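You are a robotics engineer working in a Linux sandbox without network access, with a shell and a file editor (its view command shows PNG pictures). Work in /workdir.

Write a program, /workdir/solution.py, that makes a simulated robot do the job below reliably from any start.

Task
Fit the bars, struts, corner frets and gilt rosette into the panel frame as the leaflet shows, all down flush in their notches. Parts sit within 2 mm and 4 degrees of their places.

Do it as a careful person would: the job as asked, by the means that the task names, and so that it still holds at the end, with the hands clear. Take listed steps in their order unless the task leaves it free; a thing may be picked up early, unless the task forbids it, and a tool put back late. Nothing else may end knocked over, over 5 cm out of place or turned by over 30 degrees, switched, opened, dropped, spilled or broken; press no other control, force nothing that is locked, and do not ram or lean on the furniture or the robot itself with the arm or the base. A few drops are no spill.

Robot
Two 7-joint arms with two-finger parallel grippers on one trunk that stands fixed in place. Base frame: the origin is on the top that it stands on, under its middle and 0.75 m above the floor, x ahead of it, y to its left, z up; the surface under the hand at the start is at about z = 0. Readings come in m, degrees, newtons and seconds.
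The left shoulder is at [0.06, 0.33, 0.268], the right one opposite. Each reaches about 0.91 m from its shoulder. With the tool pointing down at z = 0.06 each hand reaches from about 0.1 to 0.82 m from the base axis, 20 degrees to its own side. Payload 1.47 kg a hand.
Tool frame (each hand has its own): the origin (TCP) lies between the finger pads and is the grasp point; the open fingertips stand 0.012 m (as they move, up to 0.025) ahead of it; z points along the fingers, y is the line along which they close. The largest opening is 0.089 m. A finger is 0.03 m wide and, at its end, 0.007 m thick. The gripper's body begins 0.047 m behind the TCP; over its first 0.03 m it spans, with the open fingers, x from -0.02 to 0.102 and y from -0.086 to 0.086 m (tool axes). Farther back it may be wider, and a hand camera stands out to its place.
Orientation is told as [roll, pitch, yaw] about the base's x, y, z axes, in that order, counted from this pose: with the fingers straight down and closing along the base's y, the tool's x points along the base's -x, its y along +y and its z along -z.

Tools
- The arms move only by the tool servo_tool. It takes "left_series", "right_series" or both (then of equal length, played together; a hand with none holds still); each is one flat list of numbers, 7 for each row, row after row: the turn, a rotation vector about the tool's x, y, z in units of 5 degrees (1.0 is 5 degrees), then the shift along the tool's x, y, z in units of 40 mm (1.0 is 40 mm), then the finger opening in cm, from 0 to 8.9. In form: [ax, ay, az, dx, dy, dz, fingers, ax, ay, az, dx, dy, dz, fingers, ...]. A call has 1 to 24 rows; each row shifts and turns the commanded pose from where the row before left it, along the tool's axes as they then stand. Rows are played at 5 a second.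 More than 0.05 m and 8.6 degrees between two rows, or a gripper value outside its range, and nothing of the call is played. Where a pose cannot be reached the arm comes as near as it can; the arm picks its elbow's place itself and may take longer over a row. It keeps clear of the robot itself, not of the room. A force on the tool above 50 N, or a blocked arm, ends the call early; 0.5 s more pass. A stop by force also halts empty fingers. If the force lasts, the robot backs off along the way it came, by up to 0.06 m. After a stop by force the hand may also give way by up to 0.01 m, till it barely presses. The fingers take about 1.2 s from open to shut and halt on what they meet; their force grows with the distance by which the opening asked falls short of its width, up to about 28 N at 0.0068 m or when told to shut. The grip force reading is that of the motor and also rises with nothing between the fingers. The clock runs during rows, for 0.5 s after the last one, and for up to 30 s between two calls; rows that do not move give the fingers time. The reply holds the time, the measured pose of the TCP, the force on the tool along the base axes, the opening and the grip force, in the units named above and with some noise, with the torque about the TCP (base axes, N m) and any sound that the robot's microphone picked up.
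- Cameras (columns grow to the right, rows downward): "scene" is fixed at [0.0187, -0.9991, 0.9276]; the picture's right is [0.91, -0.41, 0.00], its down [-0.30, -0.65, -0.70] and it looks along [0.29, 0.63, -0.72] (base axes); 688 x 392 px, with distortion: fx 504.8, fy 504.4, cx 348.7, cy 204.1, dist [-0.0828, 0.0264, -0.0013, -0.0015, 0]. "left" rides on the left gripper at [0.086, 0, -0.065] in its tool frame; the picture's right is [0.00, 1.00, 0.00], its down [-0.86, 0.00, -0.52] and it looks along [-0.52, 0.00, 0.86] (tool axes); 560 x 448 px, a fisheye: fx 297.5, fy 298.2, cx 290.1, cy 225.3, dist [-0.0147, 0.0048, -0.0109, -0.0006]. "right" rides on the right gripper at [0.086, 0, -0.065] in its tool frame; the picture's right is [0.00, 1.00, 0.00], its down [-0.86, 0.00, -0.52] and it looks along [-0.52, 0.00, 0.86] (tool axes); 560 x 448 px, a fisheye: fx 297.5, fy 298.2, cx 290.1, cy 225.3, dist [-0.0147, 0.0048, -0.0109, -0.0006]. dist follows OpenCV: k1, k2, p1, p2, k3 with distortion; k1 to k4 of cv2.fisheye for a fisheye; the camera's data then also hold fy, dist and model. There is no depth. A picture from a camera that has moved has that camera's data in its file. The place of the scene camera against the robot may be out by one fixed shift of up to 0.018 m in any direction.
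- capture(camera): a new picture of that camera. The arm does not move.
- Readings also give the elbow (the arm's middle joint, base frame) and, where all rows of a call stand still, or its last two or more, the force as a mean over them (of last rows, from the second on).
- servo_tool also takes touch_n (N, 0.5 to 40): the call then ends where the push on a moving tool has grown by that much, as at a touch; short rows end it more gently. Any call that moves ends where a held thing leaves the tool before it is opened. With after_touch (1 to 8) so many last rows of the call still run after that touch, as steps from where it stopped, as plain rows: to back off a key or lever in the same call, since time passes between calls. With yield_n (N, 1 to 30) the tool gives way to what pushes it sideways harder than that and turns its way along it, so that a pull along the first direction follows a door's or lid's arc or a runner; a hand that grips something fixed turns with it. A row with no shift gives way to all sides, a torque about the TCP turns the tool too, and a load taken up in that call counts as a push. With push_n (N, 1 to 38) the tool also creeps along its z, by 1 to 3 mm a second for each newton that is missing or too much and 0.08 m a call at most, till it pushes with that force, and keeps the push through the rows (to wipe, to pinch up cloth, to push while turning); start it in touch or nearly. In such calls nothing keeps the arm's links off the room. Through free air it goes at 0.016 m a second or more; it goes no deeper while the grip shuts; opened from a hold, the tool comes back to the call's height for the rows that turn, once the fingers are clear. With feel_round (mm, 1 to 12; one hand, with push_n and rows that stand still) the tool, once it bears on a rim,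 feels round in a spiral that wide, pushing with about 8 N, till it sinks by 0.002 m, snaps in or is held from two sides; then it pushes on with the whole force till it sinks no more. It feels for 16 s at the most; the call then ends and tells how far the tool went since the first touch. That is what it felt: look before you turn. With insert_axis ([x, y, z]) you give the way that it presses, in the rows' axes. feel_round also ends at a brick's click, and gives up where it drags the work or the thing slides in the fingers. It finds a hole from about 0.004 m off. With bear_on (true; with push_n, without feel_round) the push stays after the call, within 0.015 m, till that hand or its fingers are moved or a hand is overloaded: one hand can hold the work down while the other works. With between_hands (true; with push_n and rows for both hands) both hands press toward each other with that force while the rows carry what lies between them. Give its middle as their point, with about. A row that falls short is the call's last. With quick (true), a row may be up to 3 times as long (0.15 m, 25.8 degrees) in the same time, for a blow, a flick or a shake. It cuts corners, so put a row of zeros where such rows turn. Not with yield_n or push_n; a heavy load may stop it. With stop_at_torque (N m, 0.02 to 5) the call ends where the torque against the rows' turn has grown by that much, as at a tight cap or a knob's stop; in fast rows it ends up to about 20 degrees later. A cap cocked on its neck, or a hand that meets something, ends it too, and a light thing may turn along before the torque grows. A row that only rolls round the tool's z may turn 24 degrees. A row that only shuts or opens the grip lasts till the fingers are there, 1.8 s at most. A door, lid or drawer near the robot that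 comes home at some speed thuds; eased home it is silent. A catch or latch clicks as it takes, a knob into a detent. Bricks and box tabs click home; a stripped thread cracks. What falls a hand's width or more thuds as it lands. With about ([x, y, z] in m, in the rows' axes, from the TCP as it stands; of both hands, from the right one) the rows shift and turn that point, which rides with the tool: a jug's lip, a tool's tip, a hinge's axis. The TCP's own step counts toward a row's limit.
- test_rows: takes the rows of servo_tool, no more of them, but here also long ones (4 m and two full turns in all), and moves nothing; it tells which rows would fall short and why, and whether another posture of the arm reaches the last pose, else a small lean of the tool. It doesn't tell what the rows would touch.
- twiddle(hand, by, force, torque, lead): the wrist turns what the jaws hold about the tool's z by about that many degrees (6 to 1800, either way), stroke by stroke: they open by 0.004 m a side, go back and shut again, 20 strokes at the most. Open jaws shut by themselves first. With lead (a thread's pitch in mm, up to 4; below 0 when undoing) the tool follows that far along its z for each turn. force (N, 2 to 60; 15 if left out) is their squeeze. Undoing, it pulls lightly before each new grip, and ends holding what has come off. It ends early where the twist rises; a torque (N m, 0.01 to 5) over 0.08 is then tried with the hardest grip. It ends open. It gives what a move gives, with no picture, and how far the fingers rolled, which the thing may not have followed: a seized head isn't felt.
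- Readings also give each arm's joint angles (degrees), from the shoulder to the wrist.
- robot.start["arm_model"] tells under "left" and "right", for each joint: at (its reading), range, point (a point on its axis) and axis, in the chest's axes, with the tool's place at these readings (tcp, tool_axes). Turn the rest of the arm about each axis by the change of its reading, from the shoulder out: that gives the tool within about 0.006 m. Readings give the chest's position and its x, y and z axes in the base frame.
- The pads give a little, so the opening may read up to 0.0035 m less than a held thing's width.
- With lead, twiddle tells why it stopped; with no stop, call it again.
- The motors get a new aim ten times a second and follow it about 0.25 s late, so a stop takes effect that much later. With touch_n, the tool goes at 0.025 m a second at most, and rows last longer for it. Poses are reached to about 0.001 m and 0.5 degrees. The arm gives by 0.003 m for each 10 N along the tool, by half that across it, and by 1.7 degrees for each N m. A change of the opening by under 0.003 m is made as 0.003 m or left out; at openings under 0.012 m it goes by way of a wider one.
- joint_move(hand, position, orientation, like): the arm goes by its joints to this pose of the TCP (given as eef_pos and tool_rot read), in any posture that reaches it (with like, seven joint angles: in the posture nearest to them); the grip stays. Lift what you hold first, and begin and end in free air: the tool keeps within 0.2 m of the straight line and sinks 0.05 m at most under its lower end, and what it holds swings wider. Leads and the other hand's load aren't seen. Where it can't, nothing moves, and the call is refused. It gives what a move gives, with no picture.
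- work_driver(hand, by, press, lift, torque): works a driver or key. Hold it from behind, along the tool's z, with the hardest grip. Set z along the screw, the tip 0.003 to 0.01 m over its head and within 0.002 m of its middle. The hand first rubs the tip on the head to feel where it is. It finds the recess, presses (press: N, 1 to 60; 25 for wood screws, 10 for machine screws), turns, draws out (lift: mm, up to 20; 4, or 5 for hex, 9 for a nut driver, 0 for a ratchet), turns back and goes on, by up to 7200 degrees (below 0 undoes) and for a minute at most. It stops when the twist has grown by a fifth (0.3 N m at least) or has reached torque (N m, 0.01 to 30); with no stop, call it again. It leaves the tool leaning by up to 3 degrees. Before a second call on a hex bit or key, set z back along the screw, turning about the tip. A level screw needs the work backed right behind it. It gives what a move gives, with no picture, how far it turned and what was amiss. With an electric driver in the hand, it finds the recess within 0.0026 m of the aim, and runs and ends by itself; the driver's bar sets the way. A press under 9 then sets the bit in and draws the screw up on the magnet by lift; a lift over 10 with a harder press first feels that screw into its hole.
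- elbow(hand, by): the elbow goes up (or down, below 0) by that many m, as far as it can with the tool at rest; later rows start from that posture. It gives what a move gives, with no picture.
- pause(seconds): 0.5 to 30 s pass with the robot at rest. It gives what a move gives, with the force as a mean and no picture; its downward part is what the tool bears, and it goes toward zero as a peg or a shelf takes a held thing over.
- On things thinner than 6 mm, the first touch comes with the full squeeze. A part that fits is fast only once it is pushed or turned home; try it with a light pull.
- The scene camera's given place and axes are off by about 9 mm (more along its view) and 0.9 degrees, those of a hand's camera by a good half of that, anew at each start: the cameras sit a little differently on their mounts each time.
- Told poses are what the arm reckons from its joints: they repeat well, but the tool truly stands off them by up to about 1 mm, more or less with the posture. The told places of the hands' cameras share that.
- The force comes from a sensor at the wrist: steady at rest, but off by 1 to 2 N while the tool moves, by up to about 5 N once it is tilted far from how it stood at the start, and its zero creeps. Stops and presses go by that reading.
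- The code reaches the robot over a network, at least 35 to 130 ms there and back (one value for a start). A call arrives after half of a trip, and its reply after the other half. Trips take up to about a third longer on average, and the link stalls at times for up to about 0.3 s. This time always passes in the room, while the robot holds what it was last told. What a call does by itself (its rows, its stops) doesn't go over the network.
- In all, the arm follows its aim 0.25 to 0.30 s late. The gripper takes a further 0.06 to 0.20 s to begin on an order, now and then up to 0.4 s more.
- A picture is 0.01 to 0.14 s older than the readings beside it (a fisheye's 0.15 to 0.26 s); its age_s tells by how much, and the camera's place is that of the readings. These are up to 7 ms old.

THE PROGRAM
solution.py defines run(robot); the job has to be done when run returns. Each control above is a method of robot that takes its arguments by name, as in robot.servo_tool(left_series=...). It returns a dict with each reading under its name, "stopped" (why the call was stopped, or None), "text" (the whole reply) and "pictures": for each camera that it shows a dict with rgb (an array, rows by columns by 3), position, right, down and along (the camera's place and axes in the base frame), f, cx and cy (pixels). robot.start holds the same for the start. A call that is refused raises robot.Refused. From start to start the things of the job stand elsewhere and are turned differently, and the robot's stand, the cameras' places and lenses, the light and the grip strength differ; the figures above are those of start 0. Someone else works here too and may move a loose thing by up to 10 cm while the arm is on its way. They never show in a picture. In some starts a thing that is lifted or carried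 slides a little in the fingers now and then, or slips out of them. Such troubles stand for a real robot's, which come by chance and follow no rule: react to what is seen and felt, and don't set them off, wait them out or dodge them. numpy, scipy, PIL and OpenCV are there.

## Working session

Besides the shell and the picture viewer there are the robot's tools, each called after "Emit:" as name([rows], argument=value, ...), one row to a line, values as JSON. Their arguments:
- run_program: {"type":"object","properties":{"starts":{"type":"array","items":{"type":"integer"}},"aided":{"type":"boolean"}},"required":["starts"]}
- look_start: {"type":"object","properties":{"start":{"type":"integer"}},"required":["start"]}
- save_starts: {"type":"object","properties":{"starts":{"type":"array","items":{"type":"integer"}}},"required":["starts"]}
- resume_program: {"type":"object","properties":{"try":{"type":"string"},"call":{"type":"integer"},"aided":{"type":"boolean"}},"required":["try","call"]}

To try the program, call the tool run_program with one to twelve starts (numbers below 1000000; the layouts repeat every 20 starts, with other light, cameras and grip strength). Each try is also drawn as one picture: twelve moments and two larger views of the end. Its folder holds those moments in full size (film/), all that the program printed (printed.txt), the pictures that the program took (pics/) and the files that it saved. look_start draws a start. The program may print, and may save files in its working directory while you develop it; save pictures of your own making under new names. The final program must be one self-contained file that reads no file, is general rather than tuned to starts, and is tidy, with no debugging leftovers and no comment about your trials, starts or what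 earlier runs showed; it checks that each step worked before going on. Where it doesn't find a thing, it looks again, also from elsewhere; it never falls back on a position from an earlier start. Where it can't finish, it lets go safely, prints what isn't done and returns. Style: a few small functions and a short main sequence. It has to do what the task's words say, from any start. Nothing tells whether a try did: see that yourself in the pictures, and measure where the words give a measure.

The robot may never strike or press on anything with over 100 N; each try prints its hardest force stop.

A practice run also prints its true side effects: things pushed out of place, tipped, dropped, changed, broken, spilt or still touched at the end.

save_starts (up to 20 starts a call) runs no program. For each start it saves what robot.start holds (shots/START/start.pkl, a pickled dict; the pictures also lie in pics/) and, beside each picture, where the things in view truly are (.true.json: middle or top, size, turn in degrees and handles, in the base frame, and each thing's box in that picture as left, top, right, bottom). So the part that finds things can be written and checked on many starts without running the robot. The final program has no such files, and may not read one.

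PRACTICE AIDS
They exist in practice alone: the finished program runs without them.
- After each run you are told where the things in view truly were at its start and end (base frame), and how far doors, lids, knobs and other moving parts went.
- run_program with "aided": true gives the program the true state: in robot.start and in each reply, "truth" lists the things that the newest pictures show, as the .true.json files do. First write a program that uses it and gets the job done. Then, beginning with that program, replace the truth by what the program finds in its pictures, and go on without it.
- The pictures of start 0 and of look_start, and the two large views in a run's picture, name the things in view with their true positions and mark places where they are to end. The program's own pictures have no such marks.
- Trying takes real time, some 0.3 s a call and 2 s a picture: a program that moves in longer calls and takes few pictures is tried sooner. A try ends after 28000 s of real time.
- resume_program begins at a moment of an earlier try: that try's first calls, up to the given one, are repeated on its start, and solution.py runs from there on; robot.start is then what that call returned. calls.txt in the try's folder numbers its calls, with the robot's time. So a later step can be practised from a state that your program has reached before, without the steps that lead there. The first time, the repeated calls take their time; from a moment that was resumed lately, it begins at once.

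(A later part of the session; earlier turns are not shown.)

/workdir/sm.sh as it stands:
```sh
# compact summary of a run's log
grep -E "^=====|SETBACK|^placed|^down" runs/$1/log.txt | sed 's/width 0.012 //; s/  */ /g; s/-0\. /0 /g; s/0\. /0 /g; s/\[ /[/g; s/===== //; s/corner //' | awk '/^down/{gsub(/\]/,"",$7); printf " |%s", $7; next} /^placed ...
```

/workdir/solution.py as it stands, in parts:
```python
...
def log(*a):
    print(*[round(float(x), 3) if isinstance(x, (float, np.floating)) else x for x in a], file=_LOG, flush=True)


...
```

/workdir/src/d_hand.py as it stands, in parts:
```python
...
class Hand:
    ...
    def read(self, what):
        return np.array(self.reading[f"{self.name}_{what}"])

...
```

Emit:
run_program(starts=[80,84,92,81,82,86,88,89,90,91,93,94])

```text
start 80: the program ran to its end; ended at 827 s after 525 calls; force stops 0; side effects: none; picture: runs/016_start80/film.png
truly, at the start (base frame, m): notched bar middle [0.348, 0.109, 0.021], turned 0.0 degrees; notched bar middle [0.385, 0.228, 0.021], turned -10.0 degrees; bridging bar middle [0.338, 0.159, 0.021], turned -1.0 degrees; bridging bar middle [0.358, 0.259, 0.021], turned 0.0 degrees; short strut middle [0.443, -0.256, 0.021], turned 2.0 degrees; short strut middle [0.397, -0.433, 0.021], turned 169.0 degrees; short strut middle [0.447, -0.323, 0.021], turned 88.0 degrees; short strut middle [0.443, -0.406, 0.021], turned -2.0 degrees; corner fret middle [0.225, -0.291, 0.021], turned -50.0 degrees; corner fret middle [0.368, -0.34, 0.021], turned 28.0 degrees; corner fret middle [0.311, -0.438, 0.021], turned 104.0 degrees; corner fret middle [0.523, -0.348, 0.009], turned -42.0 degrees; gilt rosette middle [0.203, -0.437, 0.028], turned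 -82.0 degrees; lattice panel leaflet middle [0.621, -0.08, 0.133], turned -88.0 degrees; panel frame middle [0.338, -0.076, 0.023], turned -90.0 degrees; green work board middle [0.338, -0.076, 0.006], turned -90.0 degrees
truly, at the end (base frame, m): notched bar middle [0.296, -0.075, 0.025], turned -90.0 degrees; notched bar middle [0.38, -0.075, 0.025], turned -90.0 degrees; bridging bar middle [0.338, -0.033, 0.025], turned 0.0 degrees; bridging bar middle [0.338, -0.117, 0.025], turned 0.0 degrees; short strut middle [0.417, -0.075, 0.025], turned 0.0 degrees; short strut middle [0.259, -0.075, 0.025], turned -180.0 degrees; short strut middle [0.338, -0.154, 0.025], turned 90.0 degrees; short strut middle [0.338, 0.004, 0.025], turned 90.0 degrees; corner fret middle [0.432, -0.169, 0.025], turned -90.0 degrees; corner fret middle [0.244, 0.019, 0.025], turned 90.0 degrees; corner fret middle [0.244, -0.169, 0.025], turned -180.0 degrees; corner fret middle [0.432, 0.019, 0.025], turned 0.0 degrees; gilt rosette middle [0.338, -0.075, 0.032], turned 0.0 degrees; paper cup middle [0.24, -0.62, 0.075], turned -105.0 degrees; sip flap middle [0.338, -0.638, 0.018], turned to 0.0 degrees (shut 0.0, open 184.0); cup lid middle [0.365, -0.645, 0.009], turned -105.0 degrees
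truly, parts that move: sip flap turns from 0 (shut) to 184 (open) degrees: 0 at the start, 0 to 0 on the way, 0 at the end
Looking again: the left hand finds no strut to take.
Looking again: the fingers met something.
Looking again: the fingers met something.
Looking again: the rosette does not sit flush.
Not fitted: nothing

start 84: the program ran to its end; ended at 1215 s after 694 calls; force stops 0; side effects: none; picture: runs/016_start84/film.png
truly, at the start (base frame, m): notched bar middle [0.398, 0.159, 0.021], turned 0.0 degrees; notched bar middle [0.398, 0.259, 0.021], turned 1.0 degrees; bridging bar middle [0.388, 0.209, 0.021], turned -1.0 degrees; bridging bar middle [0.408, 0.309, 0.021], turned 0.0 degrees; short strut middle [0.493, -0.206, 0.021], turned 2.0 degrees; short strut middle [0.486, -0.263, 0.021], turned 171.0 degrees; short strut middle [0.533, -0.39, 0.021], turned 144.0 degrees; short strut middle [0.499, -0.323, 0.021], turned -38.0 degrees; corner fret middle [0.221, -0.267, 0.021], turned 179.0 degrees; corner fret middle [0.388, -0.296, 0.021], turned 180.0 degrees; corner fret middle [0.388, -0.371, 0.021], turned 0.0 degrees; corner fret middle [0.376, -0.216, 0.021], turned -41.0 degrees; gilt rosette middle [0.267, -0.397, 0.028], turned 137.0 degrees; paper cup middle [0.285, -0.69, 0.075], turned -80.0 degrees; paper cup middle [0.29, -0.57, 0.075], turned -105.0 degrees; sip flap middle [0.383, -0.72, 0.018], turned to 0.0 degrees (shut 0.0, open 184.0)
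truly, at the end (base frame, m): notched bar middle [0.431, -0.025, 0.025], turned -90.0 degrees; notched bar middle [0.347, -0.025, 0.025], turned -90.0 degrees; bridging bar middle [0.389, 0.017, 0.025], turned 0.0 degrees; bridging bar middle [0.388, -0.067, 0.025], turned 0.0 degrees; short strut middle [0.468, -0.025, 0.025], turned 0.0 degrees; short strut middle [0.389, 0.054, 0.025], turned -90.0 degrees; short strut middle [0.388, -0.104, 0.025], turned 91.0 degrees; short strut middle [0.31, -0.025, 0.025], turned 1.0 degrees; corner fret middle [0.482, -0.119, 0.025], turned -90.0 degrees; corner fret middle [0.294, -0.119, 0.025], turned 180.0 degrees; corner fret middle [0.295, 0.069, 0.025], turned 90.0 degrees; corner fret middle [0.483, 0.069, 0.025], turned 0.0 degrees; gilt rosette middle [0.267, -0.397, 0.028], turned 137.0 degrees; paper cup middle [0.29, -0.57, 0.075], turned -105.0 degrees; sip flap middle [0.388, -0.588, 0.018], turned to 0.0 degrees (shut 0.0, open 184.0); cup lid middle [0.415, -0.595, 0.009], turned -105.0 degrees
truly, parts that move: sip flap turns from 0 (shut) to 184 (open) degrees: 0 at the start, 0 to 0 on the way, 0 at the end
Looking again: the notched bar has slid in the fingers.
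Looking again: the left hand finds no strut to take.
Looking again: the corner fret does not sit flush.
Looking again: the right hand finds no corner fret to take.
Looking again: the left hand finds no rosette to take.
Looking again: the fingers met something.
Looking again: the fingers met something.
Looking again: the fingers met something.
Looking again: the fingers met something.
Not fitted: rosette

start 92: the program ran to its end; ended at 625 s after 393 calls; force stops 0; side effects: none; picture: runs/016_start92/film.png
truly, at the start (base frame, m): notched bar middle [0.348, 0.209, 0.021], turned 0.0 degrees; notched bar middle [0.348, 0.309, 0.021], turned 1.0 degrees; bridging bar middle [0.338, 0.259, 0.021], turned -1.0 degrees; bridging bar middle [0.362, 0.378, 0.021], turned -177.0 degrees; short strut middle [0.443, -0.156, 0.021], turned 2.0 degrees; short strut middle [0.443, -0.206, 0.021], turned -2.0 degrees; short strut middle [0.37, -0.316, 0.021], turned 59.0 degrees; short strut middle [0.435, -0.344, 0.021], turned 103.0 degrees; corner fret middle [0.153, -0.094, 0.013], turned 107.0 degrees; corner fret middle [0.338, -0.246, 0.021], turned 180.0 degrees; corner fret middle [0.263, -0.351, 0.021], turned -25.0 degrees; corner fret middle [0.319, -0.134, 0.021], turned -21.0 degrees; gilt rosette middle [0.186, -0.246, 0.028], turned 60.0 degrees; panel frame middle [0.338, 0.024, 0.023], turned -90.0 degrees; green work board middle [0.338, 0.024, 0.006], turned -90.0 degrees; lattice panel leaflet middle [0.623, 0.008, 0.133], turned -89.0 degrees
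truly, at the end (base frame, m): notched bar middle [0.38, 0.025, 0.025], turned -90.0 degrees; notched bar middle [0.296, 0.025, 0.025], turned -90.0 degrees; bridging bar middle [0.338, 0.067, 0.025], turned 0.0 degrees; bridging bar middle [0.338, -0.018, 0.025], turned 180.0 degrees; short strut middle [0.417, 0.025, 0.025], turned 0.0 degrees; short strut middle [0.338, 0.104, 0.025], turned 90.0 degrees; short strut middle [0.338, -0.054, 0.025], turned 90.0 degrees; short strut middle [0.259, 0.024, 0.025], turned -180.0 degrees; corner fret middle [0.244, 0.119, 0.025], turned 90.0 degrees; corner fret middle [0.244, -0.07, 0.025], turned 180.0 degrees; corner fret middle [0.433, -0.07, 0.025], turned -90.0 degrees; corner fret middle [0.432, 0.119, 0.025], turned 0.0 degrees; gilt rosette middle [0.338, 0.024, 0.032], turned 90.0 degrees; paper cup middle [0.24, -0.52, 0.075], turned -105.0 degrees; sip flap middle [0.338, -0.538, 0.018], turned to 0.0 degrees (shut 0.0, open 184.0); cup lid middle [0.365, -0.545, 0.009], turned -105.0 degrees
truly, parts that move: sip flap turns from 0 (shut) to 184 (open) degrees: 0 at the start, 0 to 0 on the way, 0 at the end
Looking again: the left hand finds no strut to take.
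Not fitted: nothing

start 81: the program ran to its end; ended at 904 s after 506 calls; force stops 0; side effects: none; picture: runs/016_start81/film.png
truly, at the start (base frame, m): notched bar middle [0.398, 0.209, 0.021], turned 0.0 degrees; notched bar middle [0.398, 0.309, 0.021], turned 1.0 degrees; bridging bar middle [0.388, 0.259, 0.021], turned -1.0 degrees; bridging bar middle [0.408, 0.359, 0.021], turned 0.0 degrees; short strut middle [0.493, -0.156, 0.021], turned 2.0 degrees; short strut middle [0.493, -0.206, 0.021], turned -2.0 degrees; short strut middle [0.383, -0.308, 0.021], turned 62.0 degrees; short strut middle [0.458, -0.304, 0.021], turned 25.0 degrees; corner fret middle [0.565, -0.343, 0.017], turned 86.0 degrees; corner fret middle [0.388, -0.246, 0.021], turned 180.0 degrees; corner fret middle [0.363, -0.151, 0.021], turned -13.0 degrees; corner fret middle [0.272, -0.159, 0.021], turned -34.0 degrees; gilt rosette middle [0.233, -0.33, 0.028], turned 46.0 degrees; panel frame middle [0.388, 0.024, 0.023], turned -90.0 degrees; green work board middle [0.388, 0.024, 0.006], turned -90.0 degrees; lattice panel leaflet middle [0.66, 0.01, 0.133], turned -90.0 degrees
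truly, at the end (base frame, m): notched bar middle [0.43, 0.024, 0.025], turned -90.0 degrees; notched bar middle [0.346, 0.025, 0.025], turned -90.0 degrees; bridging bar middle [0.388, 0.067, 0.025], turned 0.0 degrees; bridging bar middle [0.388, -0.017, 0.025], turned 0.0 degrees; short strut middle [0.467, 0.024, 0.025], turned 0.0 degrees; short strut middle [0.309, 0.025, 0.025], turned 0.0 degrees; short strut middle [0.388, -0.055, 0.025], turned 90.0 degrees; short strut middle [0.388, 0.103, 0.025], turned 90.0 degrees; corner fret middle [0.482, -0.07, 0.025], turned -90.0 degrees; corner fret middle [0.294, -0.07, 0.025], turned 180.0 degrees; corner fret middle [0.294, 0.118, 0.025], turned 89.0 degrees; corner fret middle [0.482, 0.118, 0.025], turned 0.0 degrees; gilt rosette middle [0.388, 0.025, 0.032], turned 90.0 degrees; paper cup middle [0.29, -0.52, 0.075], turned -105.0 degrees; sip flap middle [0.388, -0.538, 0.018], turned to 0.0 degrees (shut 0.0, open 184.0); cup lid middle [0.415, -0.545, 0.009], turned -105.0 degrees
truly, parts that move: sip flap turns from 0 (shut) to 184 (open) degrees: 0 at the start, 0 to 0 on the way, 0 at the end
Looking again: the left hand was stopped on its way.
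Looking again: the left hand finds no strut to take.
Looking again: the corner fret has slid in the fingers.
Not fitted: nothing

start 82: the program ran to its end; ended at 1176 s after 696 calls; force stops 0; side effects: none; picture: runs/016_start82/film.png
truly, at the start (base frame, m): notched bar middle [0.398, 0.159, 0.021], turned 0.0 degrees; notched bar middle [0.398, 0.259, 0.021], turned 1.0 degrees; bridging bar middle [0.35, 0.218, 0.021], turned 178.0 degrees; bridging bar middle [0.408, 0.309, 0.021], turned 0.0 degrees; short strut middle [0.497, -0.207, 0.021], turned 168.0 degrees; short strut middle [0.486, -0.386, 0.021], turned 152.0 degrees; short strut middle [0.455, -0.286, 0.021], turned 104.0 degrees; short strut middle [0.493, -0.356, 0.021], turned -2.0 degrees; corner fret middle [0.388, -0.216, 0.021], turned -90.0 degrees; corner fret middle [0.369, -0.325, 0.021], turned 159.0 degrees; corner fret middle [0.291, -0.384, 0.021], turned -83.0 degrees; corner fret middle [0.318, -0.216, 0.021], turned 90.0 degrees; gilt rosette middle [0.298, -0.316, 0.028], turned -87.0 degrees; panel frame middle [0.388, -0.026, 0.023], turned -90.0 degrees; green work board middle [0.388, -0.026, 0.006], turned -90.0 degrees; lattice panel leaflet middle [0.66, -0.04, 0.133], turned -90.0 degrees
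truly, at the end (base frame, m): notched bar middle [0.43, -0.024, 0.025], turned -90.0 degrees; notched bar middle [0.346, -0.024, 0.025], turned -90.0 degrees; bridging bar middle [0.388, 0.018, 0.025], turned 180.0 degrees; bridging bar middle [0.388, -0.066, 0.025], turned 0.0 degrees; short strut middle [0.467, -0.024, 0.025], turned 180.0 degrees; short strut middle [0.387, -0.103, 0.025], turned -91.0 degrees; short strut middle [0.309, -0.023, 0.025], turned 179.0 degrees; short strut middle [0.389, 0.055, 0.025], turned 90.0 degrees; corner fret middle [0.481, -0.119, 0.025], turned -91.0 degrees; corner fret middle [0.293, -0.117, 0.025], turned -180.0 degrees; corner fret middle [0.483, 0.07, 0.025], turned -1.0 degrees; corner fret middle [0.295, 0.071, 0.025], turned 90.0 degrees; gilt rosette middle [0.388, -0.024, 0.032], turned -90.0 degrees; paper cup middle [0.29, -0.57, 0.075], turned -105.0 degrees; sip flap middle [0.388, -0.588, 0.018], turned to 0.0 degrees (shut 0.0, open 184.0); cup lid middle [0.415, -0.595, 0.009], turned -105.0 degrees
truly, parts that move: sip flap turns from 0 (shut) to 184 (open) degrees: 0 at the start, 0 to 0 on the way, 0 at the end
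Looking again: the left hand finds no strut to take.
Looking again: the corner fret does not sit flush.
Looking again: the right hand finds no corner fret to take.
Looking again: the left hand finds no corner fret to take.
Looking again: the right hand finds no corner fret to take.
Looking again: the corner fret has slid in the fingers.
Looking again: the left hand finds no rosette to take.
Looking again: the rosette has slid in the fingers.
Not fitted: nothing

start 86: the program ran to its end; ended at 867 s after 530 calls; force stops 0; side effects: none; picture: runs/016_start86/film.png
truly, at the start (base frame, m): notched bar middle [0.398, 0.109, 0.021], turned 0.0 degrees; notched bar middle [0.472, 0.219, 0.021], turned 178.0 degrees; bridging bar middle [0.362, 0.182, 0.021], turned 177.0 degrees; bridging bar middle [0.408, 0.259, 0.021], turned 0.0 degrees; short strut middle [0.493, -0.256, 0.021], turned 2.0 degrees; short strut middle [0.417, -0.304, 0.021], turned -87.0 degrees; short strut middle [0.446, -0.449, 0.021], turned 29.0 degrees; short strut middle [0.529, -0.38, 0.021], turned -77.0 degrees; corner fret middle [0.388, -0.266, 0.021], turned -90.0 degrees; corner fret middle [0.485, -0.292, 0.021], turned 67.0 degrees; corner fret middle [0.24, -0.284, 0.021], turned 5.0 degrees; corner fret middle [0.308, -0.266, 0.021], turned -29.0 degrees; gilt rosette middle [0.276, -0.399, 0.028], turned -150.0 degrees; panel frame middle [0.388, -0.076, 0.023], turned -90.0 degrees; lattice panel leaflet middle [0.665, -0.091, 0.133], turned -91.0 degrees; green work board middle [0.388, -0.076, 0.006], turned -90.0 degrees
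truly, at the end (base frame, m): notched bar middle [0.346, -0.075, 0.025], turned -90.0 degrees; notched bar middle [0.43, -0.075, 0.025], turned 90.0 degrees; bridging bar middle [0.388, -0.033, 0.025], turned 180.0 degrees; bridging bar middle [0.388, -0.117, 0.025], turned 0.0 degrees; short strut middle [0.467, -0.075, 0.025], turned 0.0 degrees; short strut middle [0.388, -0.154, 0.025], turned -90.0 degrees; short strut middle [0.388, 0.004, 0.025], turned 90.0 degrees; short strut middle [0.309, -0.075, 0.025], turned 0.0 degrees; corner fret middle [0.482, -0.169, 0.025], turned -90.0 degrees; corner fret middle [0.294, 0.019, 0.025], turned 90.0 degrees; corner fret middle [0.294, -0.169, 0.025], turned 179.0 degrees; corner fret middle [0.482, 0.019, 0.025], turned 0.0 degrees; gilt rosette middle [0.388, -0.075, 0.032], turned -90.0 degrees; paper cup middle [0.29, -0.62, 0.075], turned -105.0 degrees; sip flap middle [0.388, -0.638, 0.018], turned to 0.0 degrees (shut 0.0, open 184.0); cup lid middle [0.415, -0.645, 0.009], turned -105.0 degrees
truly, parts that move: sip flap turns from 0 (shut) to 184 (open) degrees: 0 at the start, 0 to 0 on the way, 0 at the end
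Looking again: the left hand finds no strut to take.
Looking again: the corner fret does not sit flush.
Looking again: the corner fret does not go in.
Not fitted: nothing

start 88: the program ran to its end; ended at 732 s after 443 calls; force stops 0; side effects: none; picture: runs/016_start88/film.png
truly, at the start (base frame, m): notched bar middle [0.348, 0.109, 0.021], turned 0.0 degrees; notched bar middle [0.348, 0.209, 0.021], turned 1.0 degrees; bridging bar middle [0.338, 0.159, 0.021], turned -1.0 degrees; bridging bar middle [0.358, 0.259, 0.021], turned 0.0 degrees; short strut middle [0.443, -0.256, 0.021], turned 2.0 degrees; short strut middle [0.443, -0.306, 0.021], turned -2.0 degrees; short strut middle [0.422, -0.374, 0.021], turned 136.0 degrees; short strut middle [0.484, -0.403, 0.021], turned -80.0 degrees; corner fret middle [0.324, -0.243, 0.021], turned 51.0 degrees; corner fret middle [0.338, -0.346, 0.021], turned 180.0 degrees; corner fret middle [0.338, -0.421, 0.021], turned 0.0 degrees; corner fret middle [0.257, -0.326, 0.021], turned 41.0 degrees; gilt rosette middle [0.246, -0.489, 0.023], turned 107.0 degrees; lattice panel leaflet middle [0.623, -0.087, 0.133], turned -89.0 degrees; panel frame middle [0.338, -0.076, 0.023], turned -90.0 degrees; sip flap middle [0.754, 0.164, 0.162], turned to 0.0 degrees (shut 0.0, open 184.0)
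truly, at the end (base frame, m): notched bar middle [0.38, -0.075, 0.025], turned -90.0 degrees; notched bar middle [0.296, -0.075, 0.025], turned -90.0 degrees; bridging bar middle [0.338, -0.033, 0.025], turned 0.0 degrees; bridging bar middle [0.338, -0.117, 0.025], turned 0.0 degrees; short strut middle [0.417, -0.075, 0.025], turned 0.0 degrees; short strut middle [0.338, 0.004, 0.025], turned 90.0 degrees; short strut middle [0.259, -0.076, 0.025], turned -180.0 degrees; short strut middle [0.338, -0.155, 0.025], turned -90.0 degrees; corner fret middle [0.244, 0.018, 0.025], turned 91.0 degrees; corner fret middle [0.244, -0.17, 0.025], turned -180.0 degrees; corner fret middle [0.432, 0.019, 0.025], turned 0.0 degrees; corner fret middle [0.433, -0.17, 0.025], turned -90.0 degrees; gilt rosette middle [0.338, -0.075, 0.032], turned -180.0 degrees; paper cup middle [0.24, -0.62, 0.075], turned -105.0 degrees; sip flap middle [0.338, -0.638, 0.018], turned to 0.0 degrees (shut 0.0, open 184.0); cup lid middle [0.365, -0.645, 0.009], turned -105.0 degrees
truly, parts that move: sip flap turns from 0 (shut) to 184 (open) degrees: 0 at the start, 0 to 0 on the way, 0 at the end
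Looking again: the left hand finds no strut to take.
Looking again: the corner fret has slid in the fingers.
Not fitted: nothing

start 89: the program ran to its end; ended at 844 s after 391 calls; force stops 0; side effects: none; picture: runs/016_start89/film.png
truly, at the start (base frame, m): notched bar middle [0.398, 0.159, 0.021], turned 0.0 degrees; notched bar middle [0.398, 0.259, 0.021], turned 1.0 degrees; bridging bar middle [0.388, 0.209, 0.021], turned -1.0 degrees; bridging bar middle [0.408, 0.309, 0.021], turned 0.0 degrees; short strut middle [0.493, -0.206, 0.021], turned 2.0 degrees; short strut middle [0.493, -0.256, 0.021], turned -2.0 degrees; short strut middle [0.426, -0.336, 0.021], turned -140.0 degrees; short strut middle [0.489, -0.387, 0.021], turned -89.0 degrees; corner fret middle [0.382, -0.18, 0.021], turned -87.0 degrees; corner fret middle [0.396, -0.262, 0.021], turned -147.0 degrees; corner fret middle [0.428, -0.417, 0.021], turned 172.0 degrees; corner fret middle [0.318, -0.216, 0.021], turned 90.0 degrees; gilt rosette middle [0.225, -0.329, 0.028], turned 73.0 degrees; lattice panel leaflet middle [0.667, -0.074, 0.133], turned -89.0 degrees; sip flap middle [0.808, 0.199, 0.162], turned to 0.0 degrees (shut 0.0, open 184.0); cup lid middle [0.848, 0.048, 0.153], turned 1.0 degrees
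truly, at the end (base frame, m): notched bar middle [0.43, -0.026, 0.025], turned 90.0 degrees; notched bar middle [0.346, -0.026, 0.025], turned -90.0 degrees; bridging bar middle [0.39, 0.115, 0.021], turned 0.0 degrees; bridging bar middle [0.387, 0.016, 0.025], turned 0.0 degrees; short strut middle [0.493, -0.206, 0.021], turned 2.0 degrees; short strut middle [0.493, -0.256, 0.021], turned -2.0 degrees; short strut middle [0.426, -0.336, 0.021], turned -140.0 degrees; short strut middle [0.489, -0.387, 0.021], turned -89.0 degrees; corner fret middle [0.382, -0.18, 0.021], turned -87.0 degrees; corner fret middle [0.396, -0.262, 0.021], turned -147.0 degrees; corner fret middle [0.428, -0.417, 0.021], turned 172.0 degrees; corner fret middle [0.318, -0.216, 0.021], turned 90.0 degrees; gilt rosette middle [0.225, -0.329, 0.028], turned 73.0 degrees; paper cup middle [0.29, -0.57, 0.075], turned -105.0 degrees; sip flap middle [0.388, -0.588, 0.018], turned to 0.0 degrees (shut 0.0, open 184.0); cup lid middle [0.415, -0.595, 0.009], turned -105.0 degrees
truly, parts that move: sip flap turns from 0 (shut) to 184 (open) degrees: 0 at the start, 0 to 0 on the way, 0 at the end
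Looking again: the fingers met something.
Looking again: the left hand was stopped on its way.
Looking again: the left hand finds no bridging bar to take.
Looking again: the right hand finds no bridging bar to take.
Looking again: the left hand finds no bridging bar to take.
Looking again: the right hand finds no bridging bar to take.
Looking again: the left hand finds no bridging bar to take.
Looking again: the right hand finds no bridging bar to take.
Looking again: the left hand finds no bridging bar to take.
Not fitted: bridging bar, strut, strut, strut, strut, corner fret, corner fret, corner fret, corner fret, rosette

start 90: the program ran to its end; ended at 711 s after 425 calls; force stops 0; side effects: none; picture: runs/016_start90/film.png
truly, at the start (base frame, m): notched bar middle [0.398, 0.159, 0.021], turned 0.0 degrees; notched bar middle [0.398, 0.259, 0.021], turned 1.0 degrees; bridging bar middle [0.388, 0.209, 0.021], turned -1.0 degrees; bridging bar middle [0.408, 0.309, 0.021], turned 0.0 degrees; short strut middle [0.446, -0.186, 0.021], turned -19.0 degrees; short strut middle [0.466, -0.4, 0.021], turned 71.0 degrees; short strut middle [0.485, -0.264, 0.021], turned 73.0 degrees; short strut middle [0.493, -0.356, 0.021], turned -2.0 degrees; corner fret middle [0.388, -0.216, 0.021], turned -90.0 degrees; corner fret middle [0.378, -0.315, 0.021], turned 113.0 degrees; corner fret middle [0.391, -0.429, 0.009], turned 40.0 degrees; corner fret middle [0.231, -0.204, 0.021], turned -119.0 degrees; gilt rosette middle [0.238, -0.344, 0.028], turned 29.0 degrees; panel frame middle [0.388, -0.026, 0.023], turned -90.0 degrees; green work board middle [0.388, -0.026, 0.006], turned -90.0 degrees; lattice panel leaflet middle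 [0.664, -0.054, 0.133], turned -91.0 degrees
truly, at the end (base frame, m): notched bar middle [0.43, -0.025, 0.025], turned -90.0 degrees; notched bar middle [0.346, -0.025, 0.025], turned -90.0 degrees; bridging bar middle [0.388, 0.017, 0.025], turned 0.0 degrees; bridging bar middle [0.388, -0.068, 0.025], turned 0.0 degrees; short strut middle [0.467, -0.025, 0.025], turned 0.0 degrees; short strut middle [0.388, 0.053, 0.025], turned 90.0 degrees; short strut middle [0.388, -0.105, 0.025], turned 90.0 degrees; short strut middle [0.309, -0.025, 0.025], turned 0.0 degrees; corner fret middle [0.482, -0.12, 0.025], turned -91.0 degrees; corner fret middle [0.294, -0.12, 0.025], turned -180.0 degrees; corner fret middle [0.482, 0.068, 0.025], turned 0.0 degrees; corner fret middle [0.294, 0.068, 0.025], turned 90.0 degrees; gilt rosette middle [0.387, -0.025, 0.032], turned 90.0 degrees; paper cup middle [0.29, -0.57, 0.075], turned -105.0 degrees; sip flap middle [0.388, -0.588, 0.018], turned to 0.0 degrees (shut 0.0, open 184.0); cup lid middle [0.415, -0.595, 0.009], turned -105.0 degrees
truly, parts that move: sip flap turns from 0 (shut) to 184 (open) degrees: 0 at the start, 0 to 0 on the way, 0 at the end
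Looking again: the left hand was stopped on its way.
Looking again: the left hand finds no strut to take.
Not fitted: nothing

start 91: the program ran to its end; ended at 785 s after 482 calls; force stops 0; side effects: none; picture: runs/016_start91/film.png
truly, at the start (base frame, m): notched bar middle [0.398, 0.209, 0.021], turned 0.0 degrees; notched bar middle [0.428, 0.336, 0.021], turned 175.0 degrees; bridging bar middle [0.388, 0.259, 0.021], turned -1.0 degrees; bridging bar middle [0.408, 0.359, 0.021], turned 0.0 degrees; short strut middle [0.492, -0.142, 0.021], turned -157.0 degrees; short strut middle [0.52, -0.223, 0.021], turned 9.0 degrees; short strut middle [0.46, -0.346, 0.021], turned 2.0 degrees; short strut middle [0.494, -0.277, 0.021], turned -4.0 degrees; corner fret middle [0.34, -0.337, 0.021], turned -162.0 degrees; corner fret middle [0.382, -0.213, 0.021], turned -175.0 degrees; corner fret middle [0.263, -0.358, 0.021], turned -86.0 degrees; corner fret middle [0.303, -0.146, 0.021], turned -101.0 degrees; gilt rosette middle [0.238, -0.254, 0.028], turned -140.0 degrees; panel frame middle [0.388, 0.024, 0.023], turned -90.0 degrees; lattice panel leaflet middle [0.669, 0.104, 0.133], turned -91.0 degrees; green work board middle [0.388, 0.024, 0.006], turned -90.0 degrees
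truly, at the end (base frame, m): notched bar middle [0.347, 0.024, 0.025], turned -90.0 degrees; notched bar middle [0.431, 0.024, 0.025], turned 90.0 degrees; bridging bar middle [0.389, -0.018, 0.025], turned 0.0 degrees; bridging bar middle [0.389, 0.067, 0.025], turned 0.0 degrees; short strut middle [0.389, -0.054, 0.025], turned -90.0 degrees; short strut middle [0.311, 0.024, 0.025], turned 0.0 degrees; short strut middle [0.389, 0.103, 0.025], turned 90.0 degrees; short strut middle [0.468, 0.024, 0.025], turned 0.0 degrees; corner fret middle [0.295, 0.119, 0.025], turned 90.0 degrees; corner fret middle [0.295, -0.07, 0.025], turned 180.0 degrees; corner fret middle [0.483, 0.119, 0.025], turned 0.0 degrees; corner fret middle [0.483, -0.069, 0.025], turned -90.0 degrees; gilt rosette middle [0.39, 0.024, 0.032], turned -90.0 degrees; paper cup middle [0.29, -0.52, 0.075], turned -105.0 degrees; sip flap middle [0.388, -0.538, 0.018], turned to 0.0 degrees (shut 0.0, open 184.0); cup lid middle [0.415, -0.545, 0.009], turned -105.0 degrees
truly, parts that move: sip flap turns from 0 (shut) to 184 (open) degrees: 0 at the start, 0 to 0 on the way, 0 at the end
Looking again: the left hand was stopped on its way.
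Looking again: the left hand was stopped on its way.
Looking again: the left hand finds no strut to take.
Not fitted: nothing

start 93: the program ran to its end; ended at 1023 s after 620 calls; force stops 0; side effects: none; picture: runs/016_start93/film.png
truly, at the start (base frame, m): notched bar middle [0.348, 0.159, 0.021], turned 0.0 degrees; notched bar middle [0.348, 0.259, 0.021], turned 1.0 degrees; bridging bar middle [0.338, 0.209, 0.021], turned -1.0 degrees; bridging bar middle [0.358, 0.309, 0.021], turned 0.0 degrees; short strut middle [0.443, -0.206, 0.021], turned 2.0 degrees; short strut middle [0.443, -0.256, 0.021], turned -2.0 degrees; short strut middle [0.455, -0.282, 0.021], turned -172.0 degrees; short strut middle [0.402, -0.359, 0.021], turned 33.0 degrees; corner fret middle [0.338, -0.216, 0.021], turned -90.0 degrees; corner fret middle [0.329, -0.389, 0.021], turned -174.0 degrees; corner fret middle [0.494, -0.404, 0.021], turned -93.0 degrees; corner fret middle [0.227, -0.244, 0.021], turned -20.0 degrees; gilt rosette middle [0.19, -0.367, 0.028], turned 141.0 degrees; paper cup middle [0.235, -0.69, 0.075], turned -80.0 degrees; paper cup middle [0.24, -0.57, 0.075], turned -105.0 degrees; lattice panel leaflet middle [0.617, -0.056, 0.133], turned -92.0 degrees
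truly, at the end (base frame, m): notched bar middle [0.381, -0.025, 0.025], turned -90.0 degrees; notched bar middle [0.296, -0.024, 0.025], turned -90.0 degrees; bridging bar middle [0.339, 0.018, 0.025], turned 0.0 degrees; bridging bar middle [0.338, -0.067, 0.025], turned 0.0 degrees; short strut middle [0.417, -0.025, 0.025], turned 0.0 degrees; short strut middle [0.259, -0.025, 0.025], turned 0.0 degrees; short strut middle [0.338, -0.103, 0.025], turned -90.0 degrees; short strut middle [0.338, 0.055, 0.025], turned 90.0 degrees; corner fret middle [0.432, -0.119, 0.025], turned -90.0 degrees; corner fret middle [0.244, -0.119, 0.025], turned -180.0 degrees; corner fret middle [0.433, 0.07, 0.025], turned 0.0 degrees; corner fret middle [0.244, 0.07, 0.025], turned 90.0 degrees; gilt rosette middle [0.339, -0.024, 0.032], turned 180.0 degrees; paper cup middle [0.24, -0.57, 0.075], turned -105.0 degrees; sip flap middle [0.338, -0.588, 0.018], turned to 0.0 degrees (shut 0.0, open 184.0); cup lid middle [0.365, -0.595, 0.009], turned -105.0 degrees
truly, parts that move: sip flap turns from 0 (shut) to 184 (open) degrees: 0 at the start, 0 to 0 on the way, 0 at the end
Looking again: the left hand finds no strut to take.
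Looking again: the corner fret does not sit flush.
Looking again: the right hand finds no corner fret to take.
Looking again: the fingers met something.
Looking again: the corner fret is not where it was.
Looking again: the left hand finds no rosette to take.
Not fitted: nothing

start 94: the program ran to its end; ended at 708 s after 453 calls; force stops 0; side effects: none; picture: runs/016_start94/film.png
truly, at the start (base frame, m): notched bar middle [0.398, 0.159, 0.021], turned 0.0 degrees; notched bar middle [0.398, 0.259, 0.021], turned 1.0 degrees; bridging bar middle [0.388, 0.209, 0.021], turned -1.0 degrees; bridging bar middle [0.408, 0.309, 0.021], turned 0.0 degrees; short strut middle [0.493, -0.206, 0.021], turned 2.0 degrees; short strut middle [0.493, -0.256, 0.021], turned -2.0 degrees; short strut middle [0.507, -0.304, 0.021], turned 76.0 degrees; short strut middle [0.513, -0.393, 0.021], turned 106.0 degrees; corner fret middle [0.361, -0.423, 0.018], turned 88.0 degrees; corner fret middle [0.403, -0.297, 0.021], turned 6.0 degrees; corner fret middle [0.447, -0.444, 0.009], turned 171.0 degrees; corner fret middle [0.318, -0.216, 0.021], turned 90.0 degrees; gilt rosette middle [0.264, -0.337, 0.028], turned 11.0 degrees; panel frame middle [0.388, -0.026, 0.023], turned -90.0 degrees; green work board middle [0.388, -0.026, 0.006], turned -90.0 degrees; paper cup middle [0.29, -0.57, 0.075], turned -105.0 degrees
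truly, at the end (base frame, m): notched bar middle [0.43, -0.025, 0.025], turned -90.0 degrees; notched bar middle [0.346, -0.026, 0.025], turned -90.0 degrees; bridging bar middle [0.388, 0.017, 0.025], turned 0.0 degrees; bridging bar middle [0.388, -0.067, 0.025], turned 0.0 degrees; short strut middle [0.467, -0.025, 0.025], turned 0.0 degrees; short strut middle [0.309, -0.026, 0.025], turned 0.0 degrees; short strut middle [0.388, -0.105, 0.025], turned 90.0 degrees; short strut middle [0.388, 0.053, 0.025], turned 90.0 degrees; corner fret middle [0.482, -0.12, 0.025], turned -90.0 degrees; corner fret middle [0.482, 0.069, 0.025], turned 0.0 degrees; corner fret middle [0.294, -0.119, 0.025], turned -179.0 degrees; corner fret middle [0.294, 0.068, 0.025], turned 90.0 degrees; gilt rosette middle [0.388, -0.025, 0.032], turned 90.0 degrees; paper cup middle [0.29, -0.57, 0.075], turned -105.0 degrees; sip flap middle [0.388, -0.588, 0.018], turned to 0.0 degrees (shut 0.0, open 184.0); cup lid middle [0.415, -0.595, 0.009], turned -105.0 degrees
truly, parts that move: sip flap turns from 0 (shut) to 184 (open) degrees: 0 at the start, 0 to 0 on the way, 0 at the end
Looking again: the left hand finds no strut to take.
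Looking again: the corner fret has slid in the fingers.
Not fitted: nothing
```

```bash
cd /workdir; cp solution.py good_016.py; cat > ev.sh <<'EOF'
# lines before each setback: sh ev.sh RUN pattern before
grep -B${3:-5} "SETBACK.*$2" runs/$1/log.txt | grep -v shot | sed 's/  */ /g; s/-0\. /0 /g; s/0\. /0 /g; s/\[ /[/g; s/ \]/]/g; s/the force on the tool changed.*//; s/{}//' | cut -c1-${4:-250}
EOF
sh ev.sh 016_start84 "met something" 7 | head -18; sh sm.sh 016_start89; sh ev.sh 016_start89 "met something" 6;  sh ev.sh 016_start89 "stopped on" 8; grep found runs/016_start89/log.txt | tail -12
```

```text
 play 24  [307. -380.1 138.2] err [-0.38 0.28 0.35] [0.11 0.12 -0.11] F [-0.2 0.4 -0.1] [-0.06 0 0] 0.0488 961.9 q [-133 59 126 160 -47 75 -10] ez 0.444 ["right joints allow a turn about the tool's z of: [210.0, -190.0]"]
 play 8  [268.1 -396.4 121.4] err [-0.04 0.16 0.25] [-0.21 0.19 -0.05] F [0 0.2 -0.1] [-0.03 0.02 0.01] 0.0488 964.2 q [-139 80 121 167 -56 87 -62] ez 0.346 ["right joints allow a turn about the tool's z of: [260.0, -120.0]"]
 elbow [0.07 0.13 0.41] q [-140 79 122 167 -56 86 -63] ez 0.351 None
pick rosette moved [-0.42 0.09 0] [0 0 -0.02] 0.699 154 [(0.68, 77), (0.72, 77)]
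 play 2  [267.9 -396.1 86.6] err [0.19 0.37 0.45] [0 0.1 -0.04] F [-0.1 0.3 -0.2] [-0.06 0.01 0] 0.0488 968.1 q [-169 47 142 174 -35 51 -85] ez 0.497 ["right joints allow a turn about the tool's z of: [260.0, 0.0]"]
 play 8 {'touch_n': 5} [267.2 -396.6 63.9] err [-0.51 -0.13 7.75] [0.1 0.1 -0.04] F [-0.1 0.3 0] [-0.04 0.01 0.02] 0.0488 970.2 q [-175 38 147 176 -30 41 -90] ez 0.524 ["right hand out of reach, approached as far as the arm can: row 7 (row 7: the arm
SETBACK the fingers met something 970.2
--
 play 24  [274.7 -392.9 124.8] err [-0.38 0.41 0.7] [0.03 -0.1 0.03] F [-0.1 0.2 0.1] [-0.03 0.02 0] 0.0488 1044.3 q [-142 72 125 167 -52 80 -12] ez 0.387 ["right joints allow a turn about the tool's z of: [210.0, -180.0]"]
 play 2  [268. -396.4 121.6] err [-0.41 0.16 0.45] [0.07 -0.07 -0.46] F [-0.1 0.3 0] [-0.05 0.01 0.01] 0.0488 1045.4 q [-143 75 124 168 -54 82 -20] ez 0.37 ["right joints allow a turn about the tool's z of: [220.0, -170.0]"]
 elbow [-0.24 0.13 0.38] q [-174 51 152 172 -25 58 -45] ez 0.486 None
pick rosette moved [-1. 0.09 0] [0 0 -0.19] 0.797 124 [(0.88, 58), (0.72, 66)]
 play 2  [267.5 -396.3 87.] err [0.09 0.17 0.85] [0.07 -0.07 -0.26] F [0 0.3 0] [-0.03 0.02 0.01] 0.0488 1048.1 q [-171 46 144 175 -32 50 -42] ez 0.5 ["right joints allow a turn about the tool's z of: [220.0, -10.0]"]
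 play 8 {'touch_n': 5} [267.3 -396.5 64.9] err [-0.11 -0.03 8.75] [0.07 -0.07 -0.26] F [0 0.4 -0.1] [-0.08 0.01 0] 0.0488 1050.2 q [-175 39 147 177 -30 41 -44] ez 0.523 ["right hand out of reach, approached as far as the arm can: row 7 (row 7: the ar
SETBACK the fingers met something 1050.2
--
===== rosette seat cost 5.936 width 0.037 open 0.049 lift 0.0 tips [0 0 11.] [0 0 -1.] at [268.19 -396.7 21.] [0 0 1.] t 1110.0
 play 20  [268.5 -396.3 121.] err [0.31 0.4 -0.15] [0.1 -0.1 0.05] F [0.1 0.6 0] [-0.09 0.02 0] 0.0488 1121.0 q [-149 68 128 169 -49 75 19] ez 0.407 ["right joints allow a turn about the tool's z of: [170.0, -210.0]"]
notched bar seat cost 0.388 open 0.024 lift 0.0 tips [21. 0 -5.] [0 0 -1.] at [397.54 259.14 21. ] [0 0 1.] t 63.5 |-0.48 => 0.2
notched bar seat cost 0.502 open 0.024 lift 0.0 tips [21. 0 -5.] [0 0 -1.] at [397.88 159.25 21. ] [0 0 1.] t 110.4
SETBACK the fingers met something 118.8
notched bar seat cost 10.356 open 0.024 lift 0.0 tips [92. 0 -5.] [0 0 -1.] at [333.4 185.61 21. ] [0 0 1.] t 171.9 |1.49 => 0.3
bridging bar seat cost 0.528 open 0.024 lift 0.0 tips [15. 0 -5.] [0 0 -1.] at [387.74 209.06 21. ] [0 0 1.] t 228.9
SETBACK the left hand was stopped on its way 242.0
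bridging bar seat cost 0.612 open 0.024 lift 0.0 tips [-15. 0 -5.] [0 0 -1.] at [408.02 308.94 21. ] [0 0 1.] t 289.6 |0.29 => 0.3
SETBACK the left hand finds no bridging bar to take 8.3
SETBACK the right hand finds no bridging bar to take 348.4
SETBACK the left hand finds no bridging bar to take 427.7
SETBACK the right hand finds no bridging bar to take 508.6
SETBACK the left hand finds no bridging bar to take 594.1
SETBACK the right hand finds no bridging bar to take 677.6
SETBACK the left hand finds no bridging bar to take 759.4
 play 13  [418.7 159.8 106.8] err [-0.18 0.5 0.8] [0.3 0 -0.13] F [-0.1 0.2 0.1] [-0.03 -0.01 0] 0.024 114.3 q [4 -2 21 141 1 40 24] ez 0.563 ["left joints allow a turn about the tool's z of: [200.0, -150.0]"]
 elbow [-0.02 0.04 0.53] q [4 -2 21 141 1 40 24] ez 0.563 None
pick notched bar moved [0.33 -0.15 0] [0 0 -0.09] 0.78 255 [(0.68, 32), (0.79, 223)]
 play 2  [419.3 159.2 71.3] err [0.09 0.08 0.3] [0.3 0 -0.13] F [0.3 0.2 0.1] [-0.04 0.04 0.01] 0.024 116.5 q [4 2 21 143 -2 34 27] ez 0.558 ["left joints allow a turn about the tool's z of: [200.0, -150.0]"]
 play 8 {'touch_n': 5} [419.6 159.1 47.2] err [0.39 -0.02 6.2] [0.2 0 -0.03] F [0.1 0.2 0.9] [-0.02 0.01 0] 0.024 118.8 q [4 7 20 143 -5 30 29] ez 0.553 stopped in row 8 (left hand): 
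SETBACK the fingers met something 118.8
 elbow [-0.16 0.07 -0.83] q [37 -9 -18 149 -4 39 21] ez 0.565 None
pick bridging bar moved [0.66 -0.15 0] [0 0 -0.08] 0.802 234 [(0.65, 16), (0.81, 218)]
 play 2  [402.8 209.4 69.9] err [-0.6 0.73 -1.1] [-0.1 -0.2 -0.08] F [0.6 -0.2 0] [0.03 0.09 0.01] 0.024 235.5 q [37 -3 -18 150 -1 32 19] ez 0.563 ["left joints allow a turn about the tool's z of: [190.0, -150.0]"]
 play 8 {'touch_n': 5} [403.7 209.2 41.1] err [0.3 0.53 0.1] [-0.1 -0.2 -0.08] F [0.5 0.3 0.1] [-0.05 0.07 0.01] 0.024 237.8 q [37 2 -17 151 1 26 17] ez 0.559 ["left joints allow a turn about the tool's z of: [190.0, -160.0]"]
 play 1  [403.7 209.2 41.] err [0.24 0.43 -0.02] [-0.08 -0.16 -0.06] F [0.3 0.2 0.6] [-0.01 -0.06 0.02] 0.012 239.0 q [37 2 -17 151 1 26 17] ez 0.559 ["left joints allow a turn about the tool's z of: [190.0, -160.0]"]
 play 3  [403.5 208.9 75.5] err [0 0.06 0.28] [-0.07 -0.13 -0.05] F [0.3 0.2 -0.3] [-0.03 0.04 0] 0.012 240.2 q [36 -4 -17 150 -2 33 20] ez 0.564 ["left joints allow a turn about the tool's z of: [200.0, -150.0]"]
 play 8  [403.4 51.4 74.3] err [0.62 35.21 -0.7] [0.2 0.2 0.09] F [0.4 0.1 0.2] [-0.01 0.05 0.02] 0.0 242.0 q [46 9 -6 133 1 36 37] ez 0.549 stopped in row 6 (left hand): the held thing left the tool; the commanded pose is now the ["left joints allow
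SETBACK the left hand was stopped on its way 242.0
   found corner fret [ 444.7  -403.34   21.  ] [-0.  0.  1.] 0.636
   found corner fret [ 400.81 -240.38   21.  ] [-0. -0.  1.] 0.633
   found corner fret [ 333.   -230.19   21.  ] [ 0. -0.  1.] 0.68
   found strut [ 492.95 -205.51   21.  ] [-0. -0.  1.] 0.685
   found strut [ 425.87 -335.32   21.  ] [-0.  0.  1.] 0.634
   found rosette [ 225.02 -328.21   21.  ] [ 0. -0.  1.] 0.664
   found strut [ 492.92 -255.51   21.  ] [ 0. -0.  1.] 0.673
   found corner fret [ 366.03 -164.93   21.  ] [-0. -0.  1.] 0.672
   found strut [ 488.51 -386.22   21.  ] [ 0. -0.  1.] 0.63
   found bridging bar [389.25 115.4   21.  ] [-0.  0.  1.] 0.781
   found bridging bar [389.35 115.12  21.  ] [-0. -0.  1.] 0.738
   found corner fret [ 366.52 -165.6    21.  ] [ 0. -0.  1.] 0.719
```

```bash
cd /workdir; cat > ev.sh <<'EOF'
# lines before each setback: sh ev.sh RUN pattern before width
grep -B${3:-5} "SETBACK.*$2" runs/$1/log.txt | sed 's/\["[a-z]* joints allow.*//; s/  */ /g; s/-0\. /0 /g; s/0\. /0 /g; s/\[ /[/g; s/ \]/]/g; s/the force on the tool changed.*//; s/{}//; s/ q \[[^]]*\] ez [0-9.]*//' | cut -c1-${4:-200}
EOF
for s in 80 82 86 93; do echo; echo "#### $s"; sh sm.sh 016_start$s | tail -n +9 | cut -c1-175; done; python3 - <<'EOF'
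import re,glob
for f in sorted(glob.glob('runs/016*/log.txt')):
    q=[(float(m.group(1)),[int(x) for x in m.group(2).split()]) for m in re.finditer(r' ([\d.]+) q \[([^]]*)\]',open(f).read())]
    big=[(t,x) for t,x in q if abs(x[2])>75]
    print('\n' if f.endswith('80/log.txt') else '',f[9:16],len(q),len(big),big[:1],max(abs(x[2]) for t,x in q))
EOF
```

```text
#### 80
strut seat cost 2.906 open 0.024 lift 0.0 tips [0 0 -5.] [0 0 -1.] at [396.94 -433.48 21. ] [0 0 1.] t 352.8 |-0.06 => 0.3
fret seat cost 6.122 open 0.024 lift 0.005 tips [0 23.5 4.5] [0 0 -1.] at [361.85 -360.41 21. ] [0 0 1.] t 382.6 |6.36 => -0.0
fret seat cost 6.529 open 0.024 lift 0.005 tips [23.5 0 4.5] [0 0 -1.] at [329.78 -449.44 21. ] [0 0 1.] t 417.7 |4.28 => -0.0
fret SHIFT cost 4.391 open 0.024 lift 0.0 tips [0 22.15 -1.86] [0 -0.21 -0.98] at [204.06 -289.56 21. ] [0 0 1.] t 451.5
fret seat cost 7.017 open 0.024 lift 0.005 tips [23.5 0 4.5] [0 0 -1.] at [325.75 -293.42 21. ] [0 0 1.] t 477.8 |7.58 |5.12 => 0.1
fret seat cost 30.877 open 0.024 lift 0.001 tips [30.54 0 6.35] [0.51 0 -0.86] at [506.54 -351.68 22.31] [-0.46 -0.45 0.77] t 515.9 |2.88 |2.94 |2.94 |2.91 => -0.0
rosette seat cost 7.961 width 0.037 open 0.049 lift 0.0 tips [-0.42 0 13.04] [-0.21 0 -0.98] at [203.08 -437.46 21. ] [0 0 1.] t 563.7
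SETBACK the fingers met something 577.0
rosette seat cost 9.799 width 0.037 open 0.049 lift 0.0 tips [0 0.42 13.04] [0 0.21 -0.98] at [203.21 -437.09 21. ] [0 0 1.] t 632.4
SETBACK the fingers met something 650.5
rosette seat cost 10.726 width 0.037 open 0.049 lift 0.0 tips [-6.43 0 11.59] [0.21 0 -0.98] at [203.12 -437.47 21. ] [0 0 1.] t 709.2 |14.2 |7.19 |3.84 |3.3 => 5.0
SETBACK the rosette does not sit flush 763.8

#### 82
strut seat cost 7.543 open 0.024 lift 0.0 tips [12.5 0 -5. ] [0 0 -1.] at [485.72 -385.74 21. ] [0 0 1.] t 369.9 |8.01 |0.23 => -0.1
fret seat cost 6.011 open 0.024 lift 0.005 tips [23.5 0 4.5] [0 0 -1.] at [373. -201.09 21. ] [0 0 1.] t 403.4 |4.5 => -0.1
fret seat cost 6.073 open 0.024 lift 0.005 tips [0 23.5 4.5] [0 0 -1.] at [388.82 -316.19 21. ] [0 0 1.] t 433.1 |8.05 |3.96 => -0.3
fret seat cost 6.321 open 0.024 lift 0.005 tips [0 23.5 4.5] [0 0 -1.] at [332.92 -230.9 21. ] [0 0 1.] t 469.0 |5.58 => 6.5
SETBACK the fret does not sit flush 500.1
fret seat cost 7.006 open 0.024 lift 0.005 tips [23.5 0 4.5] [0 0 -1.] at [273.62 -370.99 21. ] [0 0 1.] t 551.0 |4.19 => -0.4
SETBACK the right hand finds no fret to take 208.3
SETBACK the left hand finds no fret to take 616.7
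SETBACK the right hand finds no fret to take 692.5
fret seat cost 7.416 open 0.024 lift 0.004 tips [23.5 0 4.5] [0.1 0 -1. ] at [310.86 53.33 29.73] [0.11 -0.07 0.99] t 822.4
SETBACK the fret has slid in the fingers 844.5
fret seat cost 6.105 open 0.024 lift 0.005 tips [23.5 0 4.5] [0 0 -1.] at [397.61 186.95 21. ] [0 0 1.] t 907.9 |7.92 |5.41 => -0.1
SETBACK the left hand finds no rosette to take 770.3
rosette seat cost 2.405 width 0.037 open 0.049 lift 0.0 tips [0 0 11.] [0 0 -1.] at [297.7 -316.19 21. ] [0 0 1.] t 1013.6
SETBACK the rosette has slid in the fingers 1043.9
rosette seat cost 2.296 width 0.037 open 0.049 lift 0.0 tips [0 0 11.] [0 0 -1.] at [388.74 -246.07 21. ] [0 0 1.] t 1106.9 |0.23 => -0.4

#### 86
strut seat cost 3.146 open 0.024 lift 0.0 tips [0 0 -5.] [0 0 -1.] at [528.49 -379.78 21. ] [0 0 1.] t 346.0 |7.67 |-0.02 => -0.1
fret seat cost 6.026 open 0.024 lift 0.005 tips [23.5 0 4.5] [0 0 -1.] at [372.17 -251.93 21. ] [0 0 1.] t 380.9 |7.68 |4.75 => -0.1
fret seat cost 6.07 open 0.024 lift 0.005 tips [0 23.5 4.5] [0 0 -1.] at [287.71 -273.29 21. ] [0 0 1.] t 420.5 |5.07 => -0.1
fret seat cost 6.446 open 0.024 lift 0.005 tips [0 23.5 4.5] [0 0 -1.] at [492.09 -312.08 21. ] [0 0 1.] t 458.4 |7.26 |5.97 => 5.4
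SETBACK the fret does not sit flush 494.2
fret SHIFT cost 3.545 open 0.024 lift 0.0 tips [22.15 0 -1.86] [-0.21 0 -0.98] at [225.8 -301.43 21. ] [0 0 1.] t 551.1
fret seat cost 6.81 open 0.024 lift 0.005 tips [0 23.5 4.5] [0 0 -1.] at [378.79 -305.47 21. ] [0 0 1.] t 591.6 |17.61 |17.89 |17.61 |17.29 |17.45 |17.51 |17.41 |17.59 |17.46 
SETBACK the fret does not go in 680.4
fret seat cost 6.319 open 0.024 lift 0.005 tips [0 23.5 4.5] [0 0 -1.] at [396.7 -305.45 21. ] [0 0 1.] t 750.2 |4.83 => -0.1
rosette seat cost 2.657 width 0.037 open 0.049 lift 0.0 tips [0 0 11.] [0 0 -1.] at [275.86 -399.88 21. ] [0 0 1.] t 783.6 |8.49 |0.29 => -0.1

#### 93
strut seat cost 2.875 open 0.024 lift 0.0 tips [12.5 0 -5. ] [0 0 -1.] at [455.32 -281.77 21. ] [0 0 1.] t 354.3 |7.53 |0.35 => -0.0
fret seat cost 6.01 open 0.024 lift 0.005 tips [23.5 0 4.5] [0 0 -1.] at [323.38 -201.05 21. ] [0 0 1.] t 388.5 |4.82 => 0.2
fret seat cost 6.464 open 0.024 lift 0.005 tips [0 23.5 4.5] [0 0 -1.] at [343.19 -372.96 21. ] [0 0 1.] t 419.8 |8.09 |5.66 => -0.0
fret seat cost 9.077 open 0.024 lift 0.005 tips [23.5 0 4.5] [0 0 -1.] at [480.14 -387.73 21. ] [0 0 1.] t 458.4 |15.59 |7.49 |3.77 => -0.2
fret SHIFT cost 3.669 open 0.024 lift 0.0 tips [0 22.15 -1.86] [0 -0.21 -0.98] at [208.53 -253.3 21. ] [0 0 1.] t 501.5
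fret seat cost 7.378 open 0.024 lift 0.005 tips [0 23.5 4.5] [0 0 -1.] at [326.39 -248.69 21. ] [0 0 1.] t 523.5 |15.67 |6.33 => 5.8
SETBACK the fret does not sit flush 565.5
SETBACK the right hand finds no fret to take 184.0
fret seat cost 23.119 open 0.024 lift 0.0 tips [11.33 0 7.97] [-0.42 0 -0.91] at [256.51 54.79 25. ] [0 0 1.] t 675.9
SETBACK the fingers met something 706.8
fret seat cost 24.117 open 0.024 lift 0.0 tips [11.33 0 7.97] [-0.42 0 -0.91] at [256.69 55.05 25. ] [0 0 1.] t 763.3
SETBACK the fret is not where it was 783.2
fret seat cost 7.641 open 0.024 lift 0.005 tips [23.5 0 4.5] [0.06 0 -1. ] at [258.77 54.25 28.71] [0.14 0.02 0.99] t 834.6 |8.17 |4.39 => 0.1
SETBACK the left hand finds no rosette to take 623.5
rosette seat cost 8.704 width 0.037 open 0.049 lift 0.0 tips [7.32 7.32 9.35] [0.3 0.3 -0.91] at [190.12 -367.23 21. ] [0 0 1.] t 934.7 |16.48 |8.48 |0.68 => 0.0

 start80 329 227 [(193.5, [-75, -36, 107, 85, 11, 98, 120])] 176
 start81 344 15 [(642.8, [107, 7, -83, 135, -176, -31, 58])] 169
 start82 420 0 [] 54
 start84 402 252 [(306.7, [-74, -38, 104, 85, 13, 98, 119])] 158
 start86 345 262 [(186.3, [-76, -34, 109, 86, 9, 97, 122])] 165
 start88 300 0 [] 61
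 start89 190 0 [] 56
 start90 293 0 [] 56
 start91 321 0 [] 59
 start92 284 0 [] 51
 start93 379 122 [(187.0, [-73, -39, 103, 85, 14, 98, 118])] 170
 start94 304 70 [(203.5, [-76, -34, 109, 86, 9, 97, 122])] 158
```

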